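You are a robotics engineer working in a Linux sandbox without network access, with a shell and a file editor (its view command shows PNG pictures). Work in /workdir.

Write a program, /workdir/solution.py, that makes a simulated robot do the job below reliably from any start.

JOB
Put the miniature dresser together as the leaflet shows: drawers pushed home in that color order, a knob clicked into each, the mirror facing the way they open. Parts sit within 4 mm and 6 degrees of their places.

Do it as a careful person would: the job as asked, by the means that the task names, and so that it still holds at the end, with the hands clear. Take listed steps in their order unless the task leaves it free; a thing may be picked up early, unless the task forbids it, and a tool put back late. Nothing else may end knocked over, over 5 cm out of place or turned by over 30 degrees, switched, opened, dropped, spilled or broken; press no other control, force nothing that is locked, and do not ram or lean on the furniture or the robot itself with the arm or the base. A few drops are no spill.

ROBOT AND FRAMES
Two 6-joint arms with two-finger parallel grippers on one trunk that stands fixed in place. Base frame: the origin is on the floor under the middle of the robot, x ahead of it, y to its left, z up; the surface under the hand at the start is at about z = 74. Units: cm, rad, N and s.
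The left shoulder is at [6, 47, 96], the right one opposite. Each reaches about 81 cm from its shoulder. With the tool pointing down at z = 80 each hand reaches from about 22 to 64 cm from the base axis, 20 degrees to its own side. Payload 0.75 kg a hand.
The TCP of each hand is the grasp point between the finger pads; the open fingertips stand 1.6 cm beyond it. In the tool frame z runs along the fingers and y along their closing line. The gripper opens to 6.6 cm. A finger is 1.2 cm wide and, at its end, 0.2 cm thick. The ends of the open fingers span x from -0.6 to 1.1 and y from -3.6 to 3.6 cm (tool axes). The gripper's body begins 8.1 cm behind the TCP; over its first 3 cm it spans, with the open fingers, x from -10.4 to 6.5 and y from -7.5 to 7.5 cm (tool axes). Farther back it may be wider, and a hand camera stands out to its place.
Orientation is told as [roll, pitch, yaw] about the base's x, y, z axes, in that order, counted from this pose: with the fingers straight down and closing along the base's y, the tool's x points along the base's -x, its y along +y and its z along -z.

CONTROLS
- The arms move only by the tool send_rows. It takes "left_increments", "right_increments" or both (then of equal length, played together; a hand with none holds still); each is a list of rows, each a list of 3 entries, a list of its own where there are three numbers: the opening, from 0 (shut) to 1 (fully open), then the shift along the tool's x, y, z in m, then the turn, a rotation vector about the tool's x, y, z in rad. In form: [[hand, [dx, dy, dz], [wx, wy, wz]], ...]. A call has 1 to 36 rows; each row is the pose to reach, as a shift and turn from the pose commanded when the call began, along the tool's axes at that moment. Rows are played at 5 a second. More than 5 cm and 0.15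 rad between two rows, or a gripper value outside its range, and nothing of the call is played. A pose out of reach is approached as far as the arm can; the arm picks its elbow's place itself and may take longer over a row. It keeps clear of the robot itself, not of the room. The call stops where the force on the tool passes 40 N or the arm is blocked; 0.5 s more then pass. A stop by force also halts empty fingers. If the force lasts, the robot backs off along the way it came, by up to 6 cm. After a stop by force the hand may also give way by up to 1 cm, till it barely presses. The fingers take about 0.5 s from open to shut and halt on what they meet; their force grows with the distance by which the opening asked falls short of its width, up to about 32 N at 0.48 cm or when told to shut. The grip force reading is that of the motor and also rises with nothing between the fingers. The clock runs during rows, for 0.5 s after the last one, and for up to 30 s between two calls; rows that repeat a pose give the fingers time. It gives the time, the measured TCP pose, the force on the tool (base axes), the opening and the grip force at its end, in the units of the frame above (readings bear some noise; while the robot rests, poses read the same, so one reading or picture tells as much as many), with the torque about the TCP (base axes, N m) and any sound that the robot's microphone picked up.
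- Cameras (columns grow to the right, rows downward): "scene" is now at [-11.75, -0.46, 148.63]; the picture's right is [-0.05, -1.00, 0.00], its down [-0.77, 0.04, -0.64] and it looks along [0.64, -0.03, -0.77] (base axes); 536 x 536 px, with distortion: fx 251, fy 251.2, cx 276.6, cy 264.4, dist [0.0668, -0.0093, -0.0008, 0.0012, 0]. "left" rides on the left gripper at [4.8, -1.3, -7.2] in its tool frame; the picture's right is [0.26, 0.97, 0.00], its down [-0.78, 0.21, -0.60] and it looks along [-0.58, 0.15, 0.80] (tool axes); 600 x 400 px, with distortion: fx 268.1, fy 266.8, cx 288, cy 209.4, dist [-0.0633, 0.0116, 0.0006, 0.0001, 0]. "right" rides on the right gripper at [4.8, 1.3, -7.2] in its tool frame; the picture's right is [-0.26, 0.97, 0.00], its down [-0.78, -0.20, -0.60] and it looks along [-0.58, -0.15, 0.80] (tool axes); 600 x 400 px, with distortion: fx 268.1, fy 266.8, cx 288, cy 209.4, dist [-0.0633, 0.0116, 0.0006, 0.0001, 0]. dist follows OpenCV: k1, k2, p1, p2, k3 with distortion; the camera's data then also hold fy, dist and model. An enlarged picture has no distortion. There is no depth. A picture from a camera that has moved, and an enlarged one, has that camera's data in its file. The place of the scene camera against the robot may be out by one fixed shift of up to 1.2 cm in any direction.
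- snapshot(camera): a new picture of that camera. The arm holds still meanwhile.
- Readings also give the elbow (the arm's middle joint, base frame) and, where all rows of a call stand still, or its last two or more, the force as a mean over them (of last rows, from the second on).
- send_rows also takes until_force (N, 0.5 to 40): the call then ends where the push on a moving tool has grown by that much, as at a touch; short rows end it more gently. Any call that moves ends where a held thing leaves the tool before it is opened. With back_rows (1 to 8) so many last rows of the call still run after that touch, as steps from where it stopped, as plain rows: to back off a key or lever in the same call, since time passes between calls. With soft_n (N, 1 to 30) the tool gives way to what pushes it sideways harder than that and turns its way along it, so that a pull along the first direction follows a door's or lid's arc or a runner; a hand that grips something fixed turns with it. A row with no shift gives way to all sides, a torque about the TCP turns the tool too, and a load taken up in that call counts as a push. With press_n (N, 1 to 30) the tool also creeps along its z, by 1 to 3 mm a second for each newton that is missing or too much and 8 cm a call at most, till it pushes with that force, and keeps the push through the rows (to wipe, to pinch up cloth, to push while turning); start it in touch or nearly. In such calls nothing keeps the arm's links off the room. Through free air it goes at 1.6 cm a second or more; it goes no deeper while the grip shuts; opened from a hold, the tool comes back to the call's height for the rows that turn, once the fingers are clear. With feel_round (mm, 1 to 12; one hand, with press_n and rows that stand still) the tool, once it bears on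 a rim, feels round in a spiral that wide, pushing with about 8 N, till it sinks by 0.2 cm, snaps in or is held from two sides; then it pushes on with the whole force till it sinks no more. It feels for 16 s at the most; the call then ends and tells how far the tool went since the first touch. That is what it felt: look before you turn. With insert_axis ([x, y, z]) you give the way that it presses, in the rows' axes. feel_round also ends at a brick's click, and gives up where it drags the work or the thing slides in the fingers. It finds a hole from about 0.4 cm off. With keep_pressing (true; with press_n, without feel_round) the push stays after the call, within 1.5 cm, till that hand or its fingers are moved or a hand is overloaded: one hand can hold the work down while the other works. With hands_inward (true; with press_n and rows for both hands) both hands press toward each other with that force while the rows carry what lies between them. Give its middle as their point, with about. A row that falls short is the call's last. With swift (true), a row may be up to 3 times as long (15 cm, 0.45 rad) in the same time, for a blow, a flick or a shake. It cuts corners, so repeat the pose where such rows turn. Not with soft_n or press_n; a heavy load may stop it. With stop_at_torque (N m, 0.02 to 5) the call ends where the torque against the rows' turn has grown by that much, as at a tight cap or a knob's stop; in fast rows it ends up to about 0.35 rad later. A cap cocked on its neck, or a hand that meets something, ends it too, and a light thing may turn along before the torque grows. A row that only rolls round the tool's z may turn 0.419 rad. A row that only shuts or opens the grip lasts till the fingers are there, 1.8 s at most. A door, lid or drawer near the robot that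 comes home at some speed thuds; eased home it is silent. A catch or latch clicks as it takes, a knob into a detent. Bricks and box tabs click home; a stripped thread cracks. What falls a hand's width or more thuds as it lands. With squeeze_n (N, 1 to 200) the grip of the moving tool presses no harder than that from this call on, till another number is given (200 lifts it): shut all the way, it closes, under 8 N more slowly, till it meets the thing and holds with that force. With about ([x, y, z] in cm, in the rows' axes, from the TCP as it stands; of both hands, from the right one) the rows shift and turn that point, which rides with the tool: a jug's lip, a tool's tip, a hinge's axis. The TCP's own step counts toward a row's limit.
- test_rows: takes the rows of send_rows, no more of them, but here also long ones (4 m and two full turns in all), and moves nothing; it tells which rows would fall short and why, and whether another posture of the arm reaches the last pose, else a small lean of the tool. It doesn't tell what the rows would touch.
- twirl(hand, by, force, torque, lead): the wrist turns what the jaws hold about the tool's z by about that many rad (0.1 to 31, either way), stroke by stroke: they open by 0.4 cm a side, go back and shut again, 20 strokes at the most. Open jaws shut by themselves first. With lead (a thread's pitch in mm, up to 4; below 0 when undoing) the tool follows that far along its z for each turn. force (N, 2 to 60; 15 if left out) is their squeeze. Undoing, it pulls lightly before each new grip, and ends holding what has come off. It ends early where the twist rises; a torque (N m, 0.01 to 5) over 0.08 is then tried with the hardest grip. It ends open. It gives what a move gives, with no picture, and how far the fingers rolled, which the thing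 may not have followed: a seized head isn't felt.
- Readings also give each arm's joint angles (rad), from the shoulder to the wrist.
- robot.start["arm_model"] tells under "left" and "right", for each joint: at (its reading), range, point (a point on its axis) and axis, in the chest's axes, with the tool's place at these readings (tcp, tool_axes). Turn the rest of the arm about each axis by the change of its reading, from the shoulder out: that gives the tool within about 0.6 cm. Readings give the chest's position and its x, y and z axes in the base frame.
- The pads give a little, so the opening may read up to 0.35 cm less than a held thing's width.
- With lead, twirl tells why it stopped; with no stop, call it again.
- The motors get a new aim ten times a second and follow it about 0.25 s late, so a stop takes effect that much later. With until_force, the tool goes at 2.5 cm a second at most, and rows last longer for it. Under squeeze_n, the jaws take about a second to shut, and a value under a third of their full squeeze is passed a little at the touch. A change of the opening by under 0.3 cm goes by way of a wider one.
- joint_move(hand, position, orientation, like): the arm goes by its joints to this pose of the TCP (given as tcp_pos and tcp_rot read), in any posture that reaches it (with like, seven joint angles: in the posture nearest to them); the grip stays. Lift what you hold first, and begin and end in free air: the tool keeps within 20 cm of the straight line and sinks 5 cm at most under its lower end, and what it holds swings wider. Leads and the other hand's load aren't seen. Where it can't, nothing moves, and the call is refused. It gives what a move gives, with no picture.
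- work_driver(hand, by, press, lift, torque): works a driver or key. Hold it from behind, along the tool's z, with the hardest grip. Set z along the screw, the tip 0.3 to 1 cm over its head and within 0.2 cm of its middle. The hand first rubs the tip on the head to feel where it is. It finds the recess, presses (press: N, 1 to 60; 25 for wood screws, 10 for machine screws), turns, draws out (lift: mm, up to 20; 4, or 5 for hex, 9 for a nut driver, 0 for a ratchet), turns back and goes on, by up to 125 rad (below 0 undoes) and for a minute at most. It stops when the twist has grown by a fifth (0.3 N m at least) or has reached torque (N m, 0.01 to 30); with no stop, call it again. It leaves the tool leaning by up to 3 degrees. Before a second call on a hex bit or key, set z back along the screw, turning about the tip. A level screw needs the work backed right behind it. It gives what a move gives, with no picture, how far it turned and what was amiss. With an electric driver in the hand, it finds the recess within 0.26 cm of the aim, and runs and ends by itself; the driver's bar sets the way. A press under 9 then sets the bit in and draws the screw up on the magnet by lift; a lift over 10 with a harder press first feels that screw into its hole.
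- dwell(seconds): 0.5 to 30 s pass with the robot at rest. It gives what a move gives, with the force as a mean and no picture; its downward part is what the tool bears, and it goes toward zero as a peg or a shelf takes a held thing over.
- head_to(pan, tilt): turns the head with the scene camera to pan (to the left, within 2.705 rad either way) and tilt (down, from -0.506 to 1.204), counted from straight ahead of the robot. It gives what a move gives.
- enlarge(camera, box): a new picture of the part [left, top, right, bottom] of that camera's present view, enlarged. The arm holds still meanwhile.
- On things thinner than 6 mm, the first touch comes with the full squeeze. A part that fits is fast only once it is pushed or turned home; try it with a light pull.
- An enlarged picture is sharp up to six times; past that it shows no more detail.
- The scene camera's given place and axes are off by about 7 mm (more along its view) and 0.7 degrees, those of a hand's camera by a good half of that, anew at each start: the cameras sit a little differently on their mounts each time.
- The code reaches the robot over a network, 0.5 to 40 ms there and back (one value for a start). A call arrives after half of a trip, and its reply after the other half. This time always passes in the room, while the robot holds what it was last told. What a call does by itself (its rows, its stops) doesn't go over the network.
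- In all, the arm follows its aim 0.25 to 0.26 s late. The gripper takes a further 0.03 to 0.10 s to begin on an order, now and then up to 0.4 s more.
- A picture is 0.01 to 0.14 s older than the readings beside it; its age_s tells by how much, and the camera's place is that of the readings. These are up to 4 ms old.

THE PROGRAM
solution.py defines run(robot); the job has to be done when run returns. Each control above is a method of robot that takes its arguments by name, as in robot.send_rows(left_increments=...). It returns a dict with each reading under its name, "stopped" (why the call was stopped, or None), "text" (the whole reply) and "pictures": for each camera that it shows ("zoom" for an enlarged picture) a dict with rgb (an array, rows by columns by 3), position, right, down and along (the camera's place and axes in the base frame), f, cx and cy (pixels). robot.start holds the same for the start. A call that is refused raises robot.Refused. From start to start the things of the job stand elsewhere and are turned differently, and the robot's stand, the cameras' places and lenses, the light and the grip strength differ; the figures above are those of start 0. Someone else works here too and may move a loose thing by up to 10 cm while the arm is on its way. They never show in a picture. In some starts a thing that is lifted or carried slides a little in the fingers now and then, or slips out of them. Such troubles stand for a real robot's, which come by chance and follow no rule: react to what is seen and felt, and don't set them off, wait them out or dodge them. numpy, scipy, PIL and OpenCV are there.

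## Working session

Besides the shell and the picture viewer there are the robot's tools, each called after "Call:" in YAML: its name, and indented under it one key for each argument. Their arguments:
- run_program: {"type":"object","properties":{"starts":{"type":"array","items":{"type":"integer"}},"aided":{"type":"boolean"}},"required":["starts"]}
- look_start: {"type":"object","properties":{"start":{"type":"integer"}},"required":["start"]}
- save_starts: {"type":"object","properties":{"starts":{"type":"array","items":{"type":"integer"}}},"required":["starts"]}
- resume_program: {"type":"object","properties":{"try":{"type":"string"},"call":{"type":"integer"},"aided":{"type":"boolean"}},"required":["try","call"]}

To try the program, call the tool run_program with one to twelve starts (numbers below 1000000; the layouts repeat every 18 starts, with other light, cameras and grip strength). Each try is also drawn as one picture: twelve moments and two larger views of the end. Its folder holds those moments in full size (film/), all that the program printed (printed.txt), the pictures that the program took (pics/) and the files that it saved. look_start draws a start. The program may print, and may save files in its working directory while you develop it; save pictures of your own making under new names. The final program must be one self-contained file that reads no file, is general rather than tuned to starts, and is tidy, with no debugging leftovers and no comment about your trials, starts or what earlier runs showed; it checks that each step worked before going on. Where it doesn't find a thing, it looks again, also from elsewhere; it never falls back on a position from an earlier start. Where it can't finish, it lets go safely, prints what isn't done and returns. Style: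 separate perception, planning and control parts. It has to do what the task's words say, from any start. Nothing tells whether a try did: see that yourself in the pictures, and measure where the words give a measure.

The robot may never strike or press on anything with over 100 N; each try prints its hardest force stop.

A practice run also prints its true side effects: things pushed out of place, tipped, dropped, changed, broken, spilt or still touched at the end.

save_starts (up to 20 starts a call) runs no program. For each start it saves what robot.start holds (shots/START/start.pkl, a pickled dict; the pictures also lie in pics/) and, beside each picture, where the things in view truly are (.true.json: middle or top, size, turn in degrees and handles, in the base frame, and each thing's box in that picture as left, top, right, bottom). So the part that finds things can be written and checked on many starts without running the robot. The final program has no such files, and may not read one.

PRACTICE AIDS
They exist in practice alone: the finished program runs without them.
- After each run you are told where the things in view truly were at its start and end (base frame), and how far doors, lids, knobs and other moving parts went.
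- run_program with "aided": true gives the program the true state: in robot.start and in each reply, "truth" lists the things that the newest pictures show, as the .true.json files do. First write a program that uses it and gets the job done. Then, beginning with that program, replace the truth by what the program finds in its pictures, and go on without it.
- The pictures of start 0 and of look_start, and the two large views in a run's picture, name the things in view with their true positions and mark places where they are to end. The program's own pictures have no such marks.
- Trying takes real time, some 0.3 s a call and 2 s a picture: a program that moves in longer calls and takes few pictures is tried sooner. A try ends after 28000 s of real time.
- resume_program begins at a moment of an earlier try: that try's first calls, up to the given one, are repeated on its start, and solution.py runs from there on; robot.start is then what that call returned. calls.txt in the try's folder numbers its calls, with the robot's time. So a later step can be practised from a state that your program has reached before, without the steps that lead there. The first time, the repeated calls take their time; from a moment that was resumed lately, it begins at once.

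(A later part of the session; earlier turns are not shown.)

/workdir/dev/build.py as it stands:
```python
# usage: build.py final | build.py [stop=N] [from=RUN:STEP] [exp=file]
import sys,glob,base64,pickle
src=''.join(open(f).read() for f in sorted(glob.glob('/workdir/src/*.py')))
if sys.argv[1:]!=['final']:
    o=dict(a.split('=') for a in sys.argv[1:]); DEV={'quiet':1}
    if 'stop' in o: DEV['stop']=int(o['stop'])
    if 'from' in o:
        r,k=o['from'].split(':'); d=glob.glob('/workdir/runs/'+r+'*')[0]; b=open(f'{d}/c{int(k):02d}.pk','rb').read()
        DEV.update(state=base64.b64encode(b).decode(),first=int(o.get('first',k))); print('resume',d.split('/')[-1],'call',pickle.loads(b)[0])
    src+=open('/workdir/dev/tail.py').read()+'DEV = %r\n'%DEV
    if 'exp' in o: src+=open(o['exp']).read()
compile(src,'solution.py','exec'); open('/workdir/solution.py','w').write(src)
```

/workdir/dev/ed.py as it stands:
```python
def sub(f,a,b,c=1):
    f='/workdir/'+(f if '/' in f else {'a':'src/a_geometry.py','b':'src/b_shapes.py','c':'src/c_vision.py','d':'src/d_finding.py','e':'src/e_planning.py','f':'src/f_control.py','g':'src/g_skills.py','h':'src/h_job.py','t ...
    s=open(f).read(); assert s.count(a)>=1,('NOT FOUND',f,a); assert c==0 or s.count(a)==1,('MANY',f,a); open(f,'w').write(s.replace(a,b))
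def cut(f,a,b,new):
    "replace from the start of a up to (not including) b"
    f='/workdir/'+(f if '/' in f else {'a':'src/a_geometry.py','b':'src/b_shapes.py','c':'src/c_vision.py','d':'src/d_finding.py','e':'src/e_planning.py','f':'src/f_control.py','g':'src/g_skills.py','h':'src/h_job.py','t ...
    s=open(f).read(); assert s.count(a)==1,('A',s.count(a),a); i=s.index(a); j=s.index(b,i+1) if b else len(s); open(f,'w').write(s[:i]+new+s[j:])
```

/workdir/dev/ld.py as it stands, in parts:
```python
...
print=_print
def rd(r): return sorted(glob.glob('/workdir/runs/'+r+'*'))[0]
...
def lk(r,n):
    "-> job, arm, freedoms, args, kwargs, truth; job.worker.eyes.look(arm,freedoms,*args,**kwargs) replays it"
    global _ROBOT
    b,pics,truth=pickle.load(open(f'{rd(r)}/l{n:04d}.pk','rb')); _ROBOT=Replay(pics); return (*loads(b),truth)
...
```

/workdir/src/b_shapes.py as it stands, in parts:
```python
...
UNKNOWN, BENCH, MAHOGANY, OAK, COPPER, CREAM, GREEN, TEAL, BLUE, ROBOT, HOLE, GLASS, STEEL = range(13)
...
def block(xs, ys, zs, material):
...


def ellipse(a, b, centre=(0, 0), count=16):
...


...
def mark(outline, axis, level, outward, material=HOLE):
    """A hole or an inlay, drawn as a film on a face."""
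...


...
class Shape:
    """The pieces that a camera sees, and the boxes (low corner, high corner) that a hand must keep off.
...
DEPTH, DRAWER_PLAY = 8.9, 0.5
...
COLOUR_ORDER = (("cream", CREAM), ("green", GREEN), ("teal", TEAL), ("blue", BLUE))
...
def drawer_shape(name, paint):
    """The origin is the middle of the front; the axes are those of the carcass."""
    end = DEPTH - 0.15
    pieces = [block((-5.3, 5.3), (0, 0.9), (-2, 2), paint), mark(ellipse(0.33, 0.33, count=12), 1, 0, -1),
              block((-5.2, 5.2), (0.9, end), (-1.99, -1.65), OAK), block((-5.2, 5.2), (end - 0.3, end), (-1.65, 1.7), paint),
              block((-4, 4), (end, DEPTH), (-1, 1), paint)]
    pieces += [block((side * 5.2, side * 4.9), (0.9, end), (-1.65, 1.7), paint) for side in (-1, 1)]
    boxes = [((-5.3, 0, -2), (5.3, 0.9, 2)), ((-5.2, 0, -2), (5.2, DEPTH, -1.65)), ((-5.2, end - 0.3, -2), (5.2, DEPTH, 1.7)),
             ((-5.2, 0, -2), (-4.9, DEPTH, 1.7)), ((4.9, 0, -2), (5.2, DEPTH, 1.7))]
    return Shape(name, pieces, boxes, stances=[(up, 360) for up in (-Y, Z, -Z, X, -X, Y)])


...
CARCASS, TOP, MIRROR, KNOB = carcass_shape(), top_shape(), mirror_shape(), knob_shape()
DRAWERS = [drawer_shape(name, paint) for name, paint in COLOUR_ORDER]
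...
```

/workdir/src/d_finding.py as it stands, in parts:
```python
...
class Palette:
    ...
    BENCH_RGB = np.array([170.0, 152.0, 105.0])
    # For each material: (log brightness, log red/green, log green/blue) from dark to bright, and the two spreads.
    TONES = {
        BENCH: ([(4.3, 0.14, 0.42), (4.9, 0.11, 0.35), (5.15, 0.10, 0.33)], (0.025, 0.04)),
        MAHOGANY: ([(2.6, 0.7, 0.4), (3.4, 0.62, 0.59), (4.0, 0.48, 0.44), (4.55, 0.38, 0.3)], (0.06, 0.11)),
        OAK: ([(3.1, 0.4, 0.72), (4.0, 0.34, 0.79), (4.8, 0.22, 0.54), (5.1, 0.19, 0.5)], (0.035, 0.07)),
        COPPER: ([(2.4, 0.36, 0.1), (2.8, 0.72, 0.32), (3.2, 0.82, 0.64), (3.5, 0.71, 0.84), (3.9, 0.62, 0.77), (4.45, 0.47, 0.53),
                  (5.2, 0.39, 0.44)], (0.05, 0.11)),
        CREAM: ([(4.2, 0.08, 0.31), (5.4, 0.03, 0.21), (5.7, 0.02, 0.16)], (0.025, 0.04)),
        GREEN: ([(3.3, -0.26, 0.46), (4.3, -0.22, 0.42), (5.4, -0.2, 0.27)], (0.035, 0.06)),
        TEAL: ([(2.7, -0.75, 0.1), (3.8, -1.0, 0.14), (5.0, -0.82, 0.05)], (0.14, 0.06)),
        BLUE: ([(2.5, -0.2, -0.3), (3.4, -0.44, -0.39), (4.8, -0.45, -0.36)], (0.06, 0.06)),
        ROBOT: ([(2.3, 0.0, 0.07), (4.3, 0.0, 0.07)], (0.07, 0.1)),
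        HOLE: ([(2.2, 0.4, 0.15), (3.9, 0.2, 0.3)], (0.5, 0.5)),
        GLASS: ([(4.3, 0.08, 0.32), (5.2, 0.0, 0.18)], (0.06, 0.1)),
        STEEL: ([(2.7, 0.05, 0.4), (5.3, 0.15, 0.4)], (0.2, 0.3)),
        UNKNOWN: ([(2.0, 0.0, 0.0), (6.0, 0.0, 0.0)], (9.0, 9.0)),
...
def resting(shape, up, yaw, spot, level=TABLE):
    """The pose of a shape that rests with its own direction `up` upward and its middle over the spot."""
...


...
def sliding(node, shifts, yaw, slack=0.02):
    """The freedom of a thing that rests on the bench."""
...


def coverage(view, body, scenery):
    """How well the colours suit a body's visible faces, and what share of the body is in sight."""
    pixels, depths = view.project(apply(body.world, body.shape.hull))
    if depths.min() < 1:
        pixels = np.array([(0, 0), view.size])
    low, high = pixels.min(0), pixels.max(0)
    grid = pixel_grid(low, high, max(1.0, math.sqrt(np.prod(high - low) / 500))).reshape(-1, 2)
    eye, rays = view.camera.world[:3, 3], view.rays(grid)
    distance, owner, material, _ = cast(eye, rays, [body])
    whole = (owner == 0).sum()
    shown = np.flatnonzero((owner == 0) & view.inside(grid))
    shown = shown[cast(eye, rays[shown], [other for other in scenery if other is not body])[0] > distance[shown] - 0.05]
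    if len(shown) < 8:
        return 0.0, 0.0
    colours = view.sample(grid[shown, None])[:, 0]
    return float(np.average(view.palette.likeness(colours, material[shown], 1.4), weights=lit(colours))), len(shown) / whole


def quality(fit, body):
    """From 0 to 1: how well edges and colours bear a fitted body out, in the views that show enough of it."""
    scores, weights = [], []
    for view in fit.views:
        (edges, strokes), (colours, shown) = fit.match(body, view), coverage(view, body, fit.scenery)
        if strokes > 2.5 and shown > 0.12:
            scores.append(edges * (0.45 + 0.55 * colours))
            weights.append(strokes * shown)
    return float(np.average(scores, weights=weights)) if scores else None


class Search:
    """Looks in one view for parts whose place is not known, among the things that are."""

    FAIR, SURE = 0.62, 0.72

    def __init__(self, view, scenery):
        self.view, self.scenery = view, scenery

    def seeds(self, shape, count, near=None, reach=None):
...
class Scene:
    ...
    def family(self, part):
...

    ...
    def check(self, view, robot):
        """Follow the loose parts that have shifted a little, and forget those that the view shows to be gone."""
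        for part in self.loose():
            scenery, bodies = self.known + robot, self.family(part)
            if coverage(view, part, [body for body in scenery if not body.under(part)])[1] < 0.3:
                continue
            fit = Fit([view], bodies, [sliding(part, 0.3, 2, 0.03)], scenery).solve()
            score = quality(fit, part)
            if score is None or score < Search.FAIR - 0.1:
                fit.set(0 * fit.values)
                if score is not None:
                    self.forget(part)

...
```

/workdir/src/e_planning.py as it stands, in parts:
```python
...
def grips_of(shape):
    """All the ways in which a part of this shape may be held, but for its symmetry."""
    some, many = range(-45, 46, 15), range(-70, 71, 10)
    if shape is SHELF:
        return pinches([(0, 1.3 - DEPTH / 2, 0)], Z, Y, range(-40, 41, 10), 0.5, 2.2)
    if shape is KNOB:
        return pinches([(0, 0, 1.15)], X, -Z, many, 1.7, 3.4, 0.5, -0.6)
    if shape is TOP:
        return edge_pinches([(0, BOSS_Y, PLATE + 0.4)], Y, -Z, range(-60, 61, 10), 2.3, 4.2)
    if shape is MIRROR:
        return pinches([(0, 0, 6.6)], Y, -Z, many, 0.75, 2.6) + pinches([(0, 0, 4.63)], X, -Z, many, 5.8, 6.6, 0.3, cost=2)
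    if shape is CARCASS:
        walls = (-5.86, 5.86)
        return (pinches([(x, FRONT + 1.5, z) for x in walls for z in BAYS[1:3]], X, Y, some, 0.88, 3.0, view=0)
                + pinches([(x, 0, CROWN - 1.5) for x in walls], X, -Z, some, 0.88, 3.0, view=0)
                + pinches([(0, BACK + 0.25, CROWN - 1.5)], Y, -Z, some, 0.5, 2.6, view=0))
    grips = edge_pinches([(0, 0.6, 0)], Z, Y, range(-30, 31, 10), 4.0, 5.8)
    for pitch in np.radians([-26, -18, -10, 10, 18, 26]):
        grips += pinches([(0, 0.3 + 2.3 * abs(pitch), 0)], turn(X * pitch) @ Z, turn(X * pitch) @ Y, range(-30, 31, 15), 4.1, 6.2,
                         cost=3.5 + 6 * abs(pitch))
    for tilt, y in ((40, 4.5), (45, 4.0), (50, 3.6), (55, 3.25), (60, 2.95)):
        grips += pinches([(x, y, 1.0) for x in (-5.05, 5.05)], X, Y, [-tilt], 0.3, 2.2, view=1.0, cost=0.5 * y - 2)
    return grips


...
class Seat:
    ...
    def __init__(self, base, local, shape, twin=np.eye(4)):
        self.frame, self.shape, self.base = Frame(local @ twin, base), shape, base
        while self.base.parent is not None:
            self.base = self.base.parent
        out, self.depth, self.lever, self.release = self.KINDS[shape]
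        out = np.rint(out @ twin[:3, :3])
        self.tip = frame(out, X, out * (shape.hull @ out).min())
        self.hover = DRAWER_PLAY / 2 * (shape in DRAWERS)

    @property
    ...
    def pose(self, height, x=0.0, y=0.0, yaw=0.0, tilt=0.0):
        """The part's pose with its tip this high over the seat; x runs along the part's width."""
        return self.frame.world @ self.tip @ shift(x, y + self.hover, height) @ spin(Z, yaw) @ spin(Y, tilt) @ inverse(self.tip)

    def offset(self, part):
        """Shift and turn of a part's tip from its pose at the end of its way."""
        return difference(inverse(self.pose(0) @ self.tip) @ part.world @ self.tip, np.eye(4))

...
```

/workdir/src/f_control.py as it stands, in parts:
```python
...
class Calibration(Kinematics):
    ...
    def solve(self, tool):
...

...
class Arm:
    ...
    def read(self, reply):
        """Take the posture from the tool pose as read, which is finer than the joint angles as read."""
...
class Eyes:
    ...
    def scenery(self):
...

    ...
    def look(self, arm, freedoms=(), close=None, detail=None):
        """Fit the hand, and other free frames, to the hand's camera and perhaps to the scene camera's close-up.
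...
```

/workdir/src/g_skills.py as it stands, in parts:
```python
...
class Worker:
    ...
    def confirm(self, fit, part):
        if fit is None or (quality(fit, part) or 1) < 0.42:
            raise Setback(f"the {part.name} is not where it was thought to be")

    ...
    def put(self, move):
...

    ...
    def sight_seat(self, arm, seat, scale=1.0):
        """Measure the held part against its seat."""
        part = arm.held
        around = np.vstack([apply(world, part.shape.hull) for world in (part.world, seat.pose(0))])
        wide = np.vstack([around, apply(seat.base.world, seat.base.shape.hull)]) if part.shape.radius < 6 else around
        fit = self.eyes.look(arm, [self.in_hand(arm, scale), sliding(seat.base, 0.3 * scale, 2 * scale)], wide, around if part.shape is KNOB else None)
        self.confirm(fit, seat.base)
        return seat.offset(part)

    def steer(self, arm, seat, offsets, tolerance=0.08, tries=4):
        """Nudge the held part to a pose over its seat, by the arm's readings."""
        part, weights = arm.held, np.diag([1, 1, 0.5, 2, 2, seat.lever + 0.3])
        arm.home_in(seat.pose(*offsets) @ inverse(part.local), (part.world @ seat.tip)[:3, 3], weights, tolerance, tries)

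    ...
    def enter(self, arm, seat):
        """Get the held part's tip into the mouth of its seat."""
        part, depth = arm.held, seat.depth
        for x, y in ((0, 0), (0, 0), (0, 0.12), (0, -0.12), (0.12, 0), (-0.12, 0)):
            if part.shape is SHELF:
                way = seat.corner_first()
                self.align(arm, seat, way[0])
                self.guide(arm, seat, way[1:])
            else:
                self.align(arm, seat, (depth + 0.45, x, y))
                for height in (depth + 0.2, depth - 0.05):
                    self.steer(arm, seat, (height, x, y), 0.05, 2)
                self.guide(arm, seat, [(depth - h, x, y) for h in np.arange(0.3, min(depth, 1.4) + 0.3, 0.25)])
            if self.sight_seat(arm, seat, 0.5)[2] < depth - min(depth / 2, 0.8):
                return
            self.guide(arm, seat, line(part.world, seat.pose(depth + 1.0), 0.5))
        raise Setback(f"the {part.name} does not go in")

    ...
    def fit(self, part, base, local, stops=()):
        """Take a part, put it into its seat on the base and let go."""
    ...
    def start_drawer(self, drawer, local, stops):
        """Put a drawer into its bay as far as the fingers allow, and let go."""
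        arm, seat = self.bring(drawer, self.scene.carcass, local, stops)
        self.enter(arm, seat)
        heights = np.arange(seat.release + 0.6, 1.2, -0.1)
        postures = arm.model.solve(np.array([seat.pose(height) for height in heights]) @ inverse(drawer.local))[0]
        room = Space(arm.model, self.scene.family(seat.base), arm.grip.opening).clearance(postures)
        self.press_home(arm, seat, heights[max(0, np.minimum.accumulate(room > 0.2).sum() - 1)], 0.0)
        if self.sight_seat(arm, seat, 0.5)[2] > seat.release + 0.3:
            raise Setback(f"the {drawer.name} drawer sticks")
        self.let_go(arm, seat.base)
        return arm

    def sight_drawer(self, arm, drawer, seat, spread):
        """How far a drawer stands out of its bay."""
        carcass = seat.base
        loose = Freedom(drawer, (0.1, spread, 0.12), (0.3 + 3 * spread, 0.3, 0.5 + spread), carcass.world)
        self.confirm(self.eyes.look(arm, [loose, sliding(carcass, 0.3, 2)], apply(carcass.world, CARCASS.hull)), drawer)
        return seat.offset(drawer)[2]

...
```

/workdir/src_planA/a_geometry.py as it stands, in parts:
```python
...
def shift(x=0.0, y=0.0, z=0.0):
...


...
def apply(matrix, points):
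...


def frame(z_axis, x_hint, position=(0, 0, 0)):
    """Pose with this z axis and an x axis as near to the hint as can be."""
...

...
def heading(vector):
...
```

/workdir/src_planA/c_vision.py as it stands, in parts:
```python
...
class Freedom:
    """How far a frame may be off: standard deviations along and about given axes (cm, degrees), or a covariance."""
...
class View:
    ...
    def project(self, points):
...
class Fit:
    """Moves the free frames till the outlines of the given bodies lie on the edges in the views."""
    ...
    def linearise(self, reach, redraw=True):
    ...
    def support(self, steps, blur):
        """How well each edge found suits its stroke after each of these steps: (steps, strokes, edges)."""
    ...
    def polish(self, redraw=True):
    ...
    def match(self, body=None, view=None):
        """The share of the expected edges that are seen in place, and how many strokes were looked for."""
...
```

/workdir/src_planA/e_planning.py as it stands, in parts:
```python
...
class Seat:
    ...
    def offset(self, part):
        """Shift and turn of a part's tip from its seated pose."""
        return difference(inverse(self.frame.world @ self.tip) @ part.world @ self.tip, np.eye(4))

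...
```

View /workdir/v/a.png

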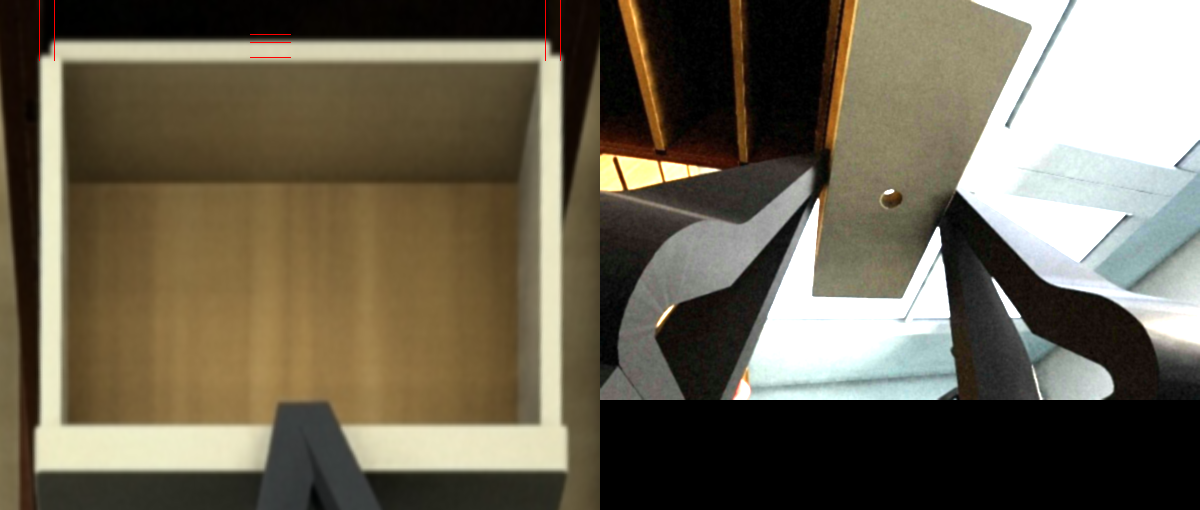

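```bash
cd /workdir; cat > dev/t33.py <<'EOF'
exec(open('/workdir/dev/ld.py').read())
def mk(name,paint,D):
    pieces = [block((-D['fw'], D['fw']), (0, D['ft']), (-2, 2), paint), mark(ellipse(0.33, 0.33, count=12), 1, 0, -1),
              block((-D['w'], D['w']), (D['ft'], D['end']), (D['b0'], D['b1']), OAK), block((-D['bw'], D['bw']), (D['bin'], D['dep']), (D['bb'], D['bt']), paint)]
    pieces += [block((side * D['w'], side * D['wi']), (D['ft'], D['end']), (D['b1'], D['st']), paint) for side in (-1, 1)]
    return Shape(name,pieces)
D=dict(fw=5.3,ft=.9,w=5.2,wi=4.8,end=8.6,b0=-1.99,b1=-1.6,bw=5.0,bin=8.5,dep=8.9,bb=-1.8,bt=1.6,st=1.65)
fits=[]
L=[('018_start1',n) for n in (262,271,275)]
for r in ('011_start1','011_start7'):
    L+=[(r,int(f[-7:-3])) for f in sorted(glob.glob(rd(r)+'/l*.pk'))]
for r,n in L:
    job,arm,fr,a,k,truth=lk(r,n)
    if arm.side!='left': continue
    E=job.worker.eyes; fit=E.look(arm,fr,*a,**k)
    if fit:
        for d in job.scene.drawers:
            vs=[v for v in fit.views if fit.match(d,v)[1]>40]
            if vs and len(fits)<36: fits.append((d,vs,E.scenery()))
print(len(fits))
paints=dict(COLOUR_ORDER); keys=list(D)
for it in range(4):
    S={n:mk(n,p,D) for n,p in COLOUR_ORDER}; Sp=[mk('x',CREAM,dict(D,**{k:D[k]+.01})) for k in keys]
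    H=np.eye(len(keys))/.2**2; g=np.zeros(len(keys)); ms=[]
    for d,vs,sc in fits:
        d.shape=S[d.name]; F=Fit(vs,[d],[Freedom(d,.15,1)],sc).polish().polish(); F.linearise(4); ms.append(F.match()[0])
        J=[]
        for o in F.outlines:
            base=o.view.project(apply(d.world,o.points))[0]
            J.append(np.array([((o.view.project(apply(d.world,s.edges[0][o.edge]+o.share[:,None]*(s.edges[1]-s.edges[0])[o.edge]))[0]-base)*o.across).sum(1)/.01 for s in Sp]).T)
        J=np.vstack(J); A=F.slopes; sup,miss=F.support(np.zeros((1,6)),1.6); sup=sup[0]**2; tot=sup.sum(1); pull=(sup*miss[0]).sum(1)/(tot+1e-9); w=.3*F.weight*tot/(tot+.04)
        AA=np.linalg.inv((A.T*w)@A+np.eye(6)); JA=(J.T*w)@A
        H+=(J.T*w)@J-JA@AA@JA.T; g+=(J.T*w)@pull-JA@AA@((A.T*w)@pull)
    H[0,0]+=1e6
    st=np.linalg.solve(H,g)*1.3; D={k:round(D[k]+s,3) for k,s in zip(keys,st)}
    print(round(np.mean(ms),3),{k:float(v) for k,v in D.items()})
print(np.sqrt(np.diag(np.linalg.inv(H))).round(3))
EOF
python dev/t33.py
```

```text
36
0.856 {'fw': 5.3, 'ft': 0.888, 'w': 5.217, 'wi': 4.811, 'end': 8.606, 'b0': -2.003, 'b1': -1.586, 'bw': 4.991, 'bin': 8.461, 'dep': 8.889, 'bb': -1.796, 'bt': 1.625, 'st': 1.698}
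0.857 {'fw': 5.3, 'ft': 0.892, 'w': 5.212, 'wi': 4.809, 'end': 8.61, 'b0': -1.999, 'b1': -1.582, 'bw': 4.99, 'bin': 8.46, 'dep': 8.893, 'bb': -1.791, 'bt': 1.635, 'st': 1.701}
0.859 {'fw': 5.3, 'ft': 0.895, 'w': 5.213, 'wi': 4.81, 'end': 8.614, 'b0': -1.996, 'b1': -1.577, 'bw': 4.989, 'bin': 8.462, 'dep': 8.898, 'bb': -1.787, 'bt': 1.646, 'st': 1.707}
0.861 {'fw': 5.3, 'ft': 0.894, 'w': 5.213, 'wi': 4.809, 'end': 8.614, 'b0': -1.986, 'b1': -1.572, 'bw': 4.989, 'bin': 8.458, 'dep': 8.888, 'bb': -1.788, 'bt': 1.657, 'st': 1.712}
[0.   0.01 0.01 0.01 0.04 0.01 0.02 0.06 0.05 0.04 0.08 0.05 0.02]
```

```bash
cd /workdir; cat > /tmp/e9.py <<'EOF'
exec(open('/workdir/dev/ed.py').read())
cut('b','    end = DEPTH - 0.15','    return Shape(name, pieces, boxes','''    pieces = [block((-5.3, 5.3), (0, 0.9), (-2, 2), paint), mark(ellipse(0.33, 0.33, count=12), 1, 0, -1),
              block((-5.2, 5.2), (0.9, 8.6), (-1.99, -1.59), OAK), block((-5, 5), (8.48, DEPTH), (-1.8, 1.69), paint)]
    pieces += [block((side * 5.2, side * 4.8), (0.9, 8.6), (-1.59, 1.7), paint) for side in (-1, 1)]
    boxes = [((-5.3, 0, -2), (5.3, 0.9, 2)), ((-5.2, 0, -2), (5.2, DEPTH, -1.6)), ((-5.2, 8.5, -2), (5.2, DEPTH, 1.7)),
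             ((-5.2, 0, -2), (-4.8, DEPTH, 1.7)), ((4.8, 0, -2), (5.2, DEPTH, 1.7))]
''')
sub('e','for x in (-5.05, 5.05)], X, Y, [-tilt], 0.3, 2.2','for x in (-5, 5)], X, Y, [-tilt], 0.4, 2.2')
sub('d','CREAM: ([(4.2, 0.08, 0.31),','CREAM: ([(3.6, 0.05, 0.16), (4.2, 0.07, 0.26),')
sub('e','''        self.hover = DRAWER_PLAY / 2 * (shape in DRAWERS)
''','')
sub('e','''        """The part's pose with its tip this high over the seat; x runs along the part's width."""
        return self.frame.world @ self.tip @ shift(x, y + self.hover, height)''','''        """The part's pose with its tip this high over the seat; x runs along the part's width.

        A drawer enters the middle of its bay and then sinks onto the shelf.
        """
        y += np.interp(height, (4.5, 7.5), (0, DRAWER_PLAY / 2)) * (self.shape in DRAWERS)
        return self.frame.world @ self.tip @ shift(x, y, height)''')
sub('e','"""Shift and turn of a part\'s tip from its pose at the end of its way."""','"""Shift and turn of a part\'s tip from its seated pose."""')
cut('d','def quality(fit, body):','class Search','''def quality(fit, *bodies):
    """From 0 to 1: how well edges and colours bear fitted bodies out, in the views that show enough of them."""
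    scores, weights = [], []
    for view, body in itertools.product(fit.views, bodies):
        (edges, strokes), (colours, shown) = fit.match(body, view), coverage(view, body, fit.scenery)
        if strokes > 2.5 and shown > 0.12:
            scores.append(edges * (0.45 + 0.55 * colours))
            weights.append(strokes * shown)
    return float(np.average(scores, weights=weights)) if scores else None


''')
sub('d','score = quality(fit, part)\n','score = quality(fit, *bodies)\n')
sub('g','(quality(fit, part) or 1) < 0.42','(quality(fit, *self.scene.family(part)) or 1) < 0.42')
sub('d','''def coverage(view''','''def rocking(node, shifts, yaw):
    """The freedom of a thing that is being touched. The standing carcass may lean; it is set upright to begin with."""
    world = node.world
    if node.shape is not CARCASS or world[2, 2] < 0.9:
        return sliding(node, shifts, yaw)
    node.put(resting(CARCASS, Z, heading(world[:, 0]), world[:2, 3]))
    return Freedom(node, (shifts, shifts, 0.04), (0.6, 0.6, yaw), pivot=node.world[:3, 3])


def coverage(view''')
sub('g','sliding(seat.base, 0.3 * scale, 2 * scale)]','rocking(seat.base, 0.3 * scale, 2 * scale)]')
sub('g','[loose, sliding(carcass, 0.3, 2)]','[loose, rocking(carcass, 0.3, 2)]')
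sub('g','heights = np.arange(seat.release + 0.6, 1.2, -0.1)','heights = np.arange(seat.release + 0.6, 2.9, -0.1)')
sub('g','np.diag([1, 1, 0.5, 2, 2, seat.lever + 0.3])','np.diag([1, 1, 0.5, 2 + seat.lever / 2, 2 + seat.lever / 2, seat.lever + 0.3])')
sub('g','''                for height in (depth + 0.2, depth - 0.05):
''','''                for height in (depth + 0.2, depth - 0.05) if depth < 2 else ():
''')
EOF
python /tmp/e9.py; python dev/build.py from=018_start1:8 stop=12
```

```text
resume 018_start1 call 260
```

```bash
cd /workdir; ls runs | tail -3; grep -n "def rocking" -A8 src/d_finding.py; python dev/build.py from=018_start1:8 stop=12
```

```text
016_start1
017_start1
018_start1
96:def rocking(node, shifts, yaw):
97-    """The freedom of a thing that is being touched. The standing carcass may lean; it is set upright to begin with."""
98-    world = node.world
99-    if node.shape is not CARCASS or world[2, 2] < 0.9:
100-        return sliding(node, shifts, yaw)
101-    node.put(resting(CARCASS, Z, heading(world[:, 0]), world[:2, 3]))
102-    return Freedom(node, (shifts, shifts, 0.04), (0.6, 0.6, yaw), pivot=node.world[:3, 3])
103-
104-
resume 018_start1 call 260
```

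Call:
resume_program:
  try: "018_start1"
  call: 260
  aided: true

```text
start 1: the program ran to its end; ended at 418 s after 21 calls; force stops 0; side effects: mini drawer3 is still touched; picture: runs/019_start1/film.png
truly, at the start (base frame, cm): miniature dresser middle [49.8, -2.2, 85.7], turned -90.0 degrees; shelf board middle [40.0, -18.7, 78.6], turned -90.0 degrees; shelf board middle [46.0, -18.7, 78.6], turned -90.0 degrees; shelf board middle [52.0, -18.7, 78.6], turned -90.0 degrees; dresser top middle [49.4, -32.7, 75.2], turned -2.0 degrees; oval mirror middle [34.0, -18.7, 78.3], turned -90.0 degrees; blue drawer middle [40.3, 14.9, 78.4], turned -176.0 degrees; teal drawer middle [48.6, 23.1, 78.4], turned -8.0 degrees; green drawer middle [33.3, 26.4, 78.4], turned -172.0 degrees; cream drawer middle [53.3, 12.2, 78.4], turned -102.0 degrees; copper knob middle [27.9, -29.1, 75.4], turned 157.0 degrees; copper knob middle [36.3, -40.7, 75.4], turned -108.0 degrees; copper knob middle [36.4, -0.9, 75.4], turned -36.0 degrees; copper knob middle [29.0, -16.3, 75.4], turned 127.0 degrees; leaflet middle [64.1, 13.8, 99.5], turned -90.0 degrees; door key middle [36.3, 37.5, 77.5], turned -90.0 degrees
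truly, at the end (base frame, cm): miniature dresser middle [38.4, -2.1, 85.9], turned -90.0 degrees; shelf board middle [38.1, -2.1, 83.0], turned 90.0 degrees; shelf board middle [38.3, -2.1, 87.7], turned -90.0 degrees; shelf board middle [38.5, -2.1, 92.3], turned -90.0 degrees; dresser top middle [38.9, -2.2, 98.0], turned -90.0 degrees; oval mirror middle [34.0, -18.7, 78.3], turned -90.0 degrees; blue drawer middle [40.3, 14.9, 78.4], turned -176.0 degrees; teal drawer middle [48.6, 23.1, 78.4], turned -8.0 degrees; green drawer middle [33.3, 26.4, 78.4], turned -172.0 degrees; cream drawer middle [30.0, -2.2, 94.7], turned -90.0 degrees; copper knob middle [27.9, -29.1, 75.4], turned 157.0 degrees; copper knob middle [36.3, -40.7, 75.4], turned -108.0 degrees; copper knob middle [37.5, -30.8, 75.8], turned 55.0 degrees; copper knob middle [29.0, -16.3, 75.4], turned 127.0 degrees; red t-shirt middle [36.6, -57.8, 77.4], its own corners (two of the hem, then the upper outer ends) [[27.8, -54.4, 74.2], [37.8, -67.1, 74.1], [40.2, -59.5, 74.1], [32.6, -49.3, 74.1]], the middle of its top edge [43.5, -53.3, 75.0], 21% lying open; leaflet middle [64.2, 13.8, 99.5], turned -90.0 degrees
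Traceback (most recent call last):
  File "solution.py", line 2205, in enter
    if self.sight_seat(arm, seat, 0.5)[2] < depth - min(depth / 2, 0.8):
       ~~~~~~~~~~~~~~~^^^^^^^^^^^^^^^^
  File "solution.py", line 2430, in g
    r = f(self, *a, **k)
  File "solution.py", line 2167, in sight_seat
    self.confirm(fit, seat.base)
    ~~~~~~~~~~~~^^^^^^^^^^^^^^^^
  File "solution.py", line 2055, in confirm
    raise Setback(f"the {part.name} is not where it was thought to be")
<run_path>.Setback: the carcass is not where it was thought to be

== end #281 t=418 real=51
```

```bash
cd /workdir && wc -l src/*.py && ls runs | tail -5 && cat runs/019_start1/trace.txt | tail -60
```

```text
   184 src/a_geometry.py
   194 src/b_shapes.py
   436 src/c_vision.py
   351 src/d_finding.py
   448 src/e_planning.py
   351 src/f_control.py
   316 src/g_skills.py
    88 src/h_job.py
  2368 total
015_start1
016_start1
017_start1
018_start1
019_start1
== 8 fit the cream drawer  #260 t=0 real=0
   plan cream left last=True from [53. 11. 83.] along [ 0.18 -0.03 -0.98] to [28. -3. 94.] along [0.99 0.   0.17] cam [-0.  1. -0.] 1.0s
   #262 look l 0.85/246 hand 0.05 0.3 | cream q0.82 0.02 0.2  1.2s
   #267 fingers (0,) -> 4.16
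   #271 look l 0.81/219 0.90/610 hand 0.16 0.3 | cream q0.68 0.25 0.3 | carcass q0.44 0.04 0.1  3.8s
        seen [-0.25 -0.06 10.78 -0.48  0.05 -0.4 ]
   #272 guide [-0.07 -0.14  9.39 -0.48  0.06 -0.23] [-1.8, 8.2, 2.2] w4.16
   #276 steer [-0.01  0.23  9.43  0.55  0.14 -0.39] [0.9, 10.8, 3.7] w4.16
   #278 look l 0.80/220 0.88/600 hand 0.04 0.1 | cream q0.64 0.00 0.0 | carcass q-1.00 0.04 0.1  2.6s
        seen [-0.02  0.25  9.46  0.5   0.16 -0.31]
   #278 steer [-0.02  0.25  9.46  0.5   0.16 -0.31] [0.9, 10.8, 3.7] w4.16
   #279 guide [ 0.13  0.3   7.76 -0.12 -0.1   0.21] [-2.6, -12.1, -7.4] w4.16
   #281 look l 0.67/168 0.65/549 hand 0.04 0.1 | cream q0.65 0.01 0.6 | carcass q-1.00 0.06 0.6  2.5s
Traceback (most recent call last):
  File "solution.py", line 2205, in enter
    if self.sight_seat(arm, seat, 0.5)[2] < depth - min(depth / 2, 0.8):
       ~~~~~~~~~~~~~~~^^^^^^^^^^^^^^^^
  File "solution.py", line 2430, in g
    r = f(self, *a, **k)
  File "solution.py", line 2167, in sight_seat
    self.confirm(fit, seat.base)
    ~~~~~~~~~~~~^^^^^^^^^^^^^^^^
  File "solution.py", line 2055, in confirm
    raise Setback(f"the {part.name} is not where it was thought to be")
<run_path>.Setback: the carcass is not where it was thought to be

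== end #281 t=418 real=51
```

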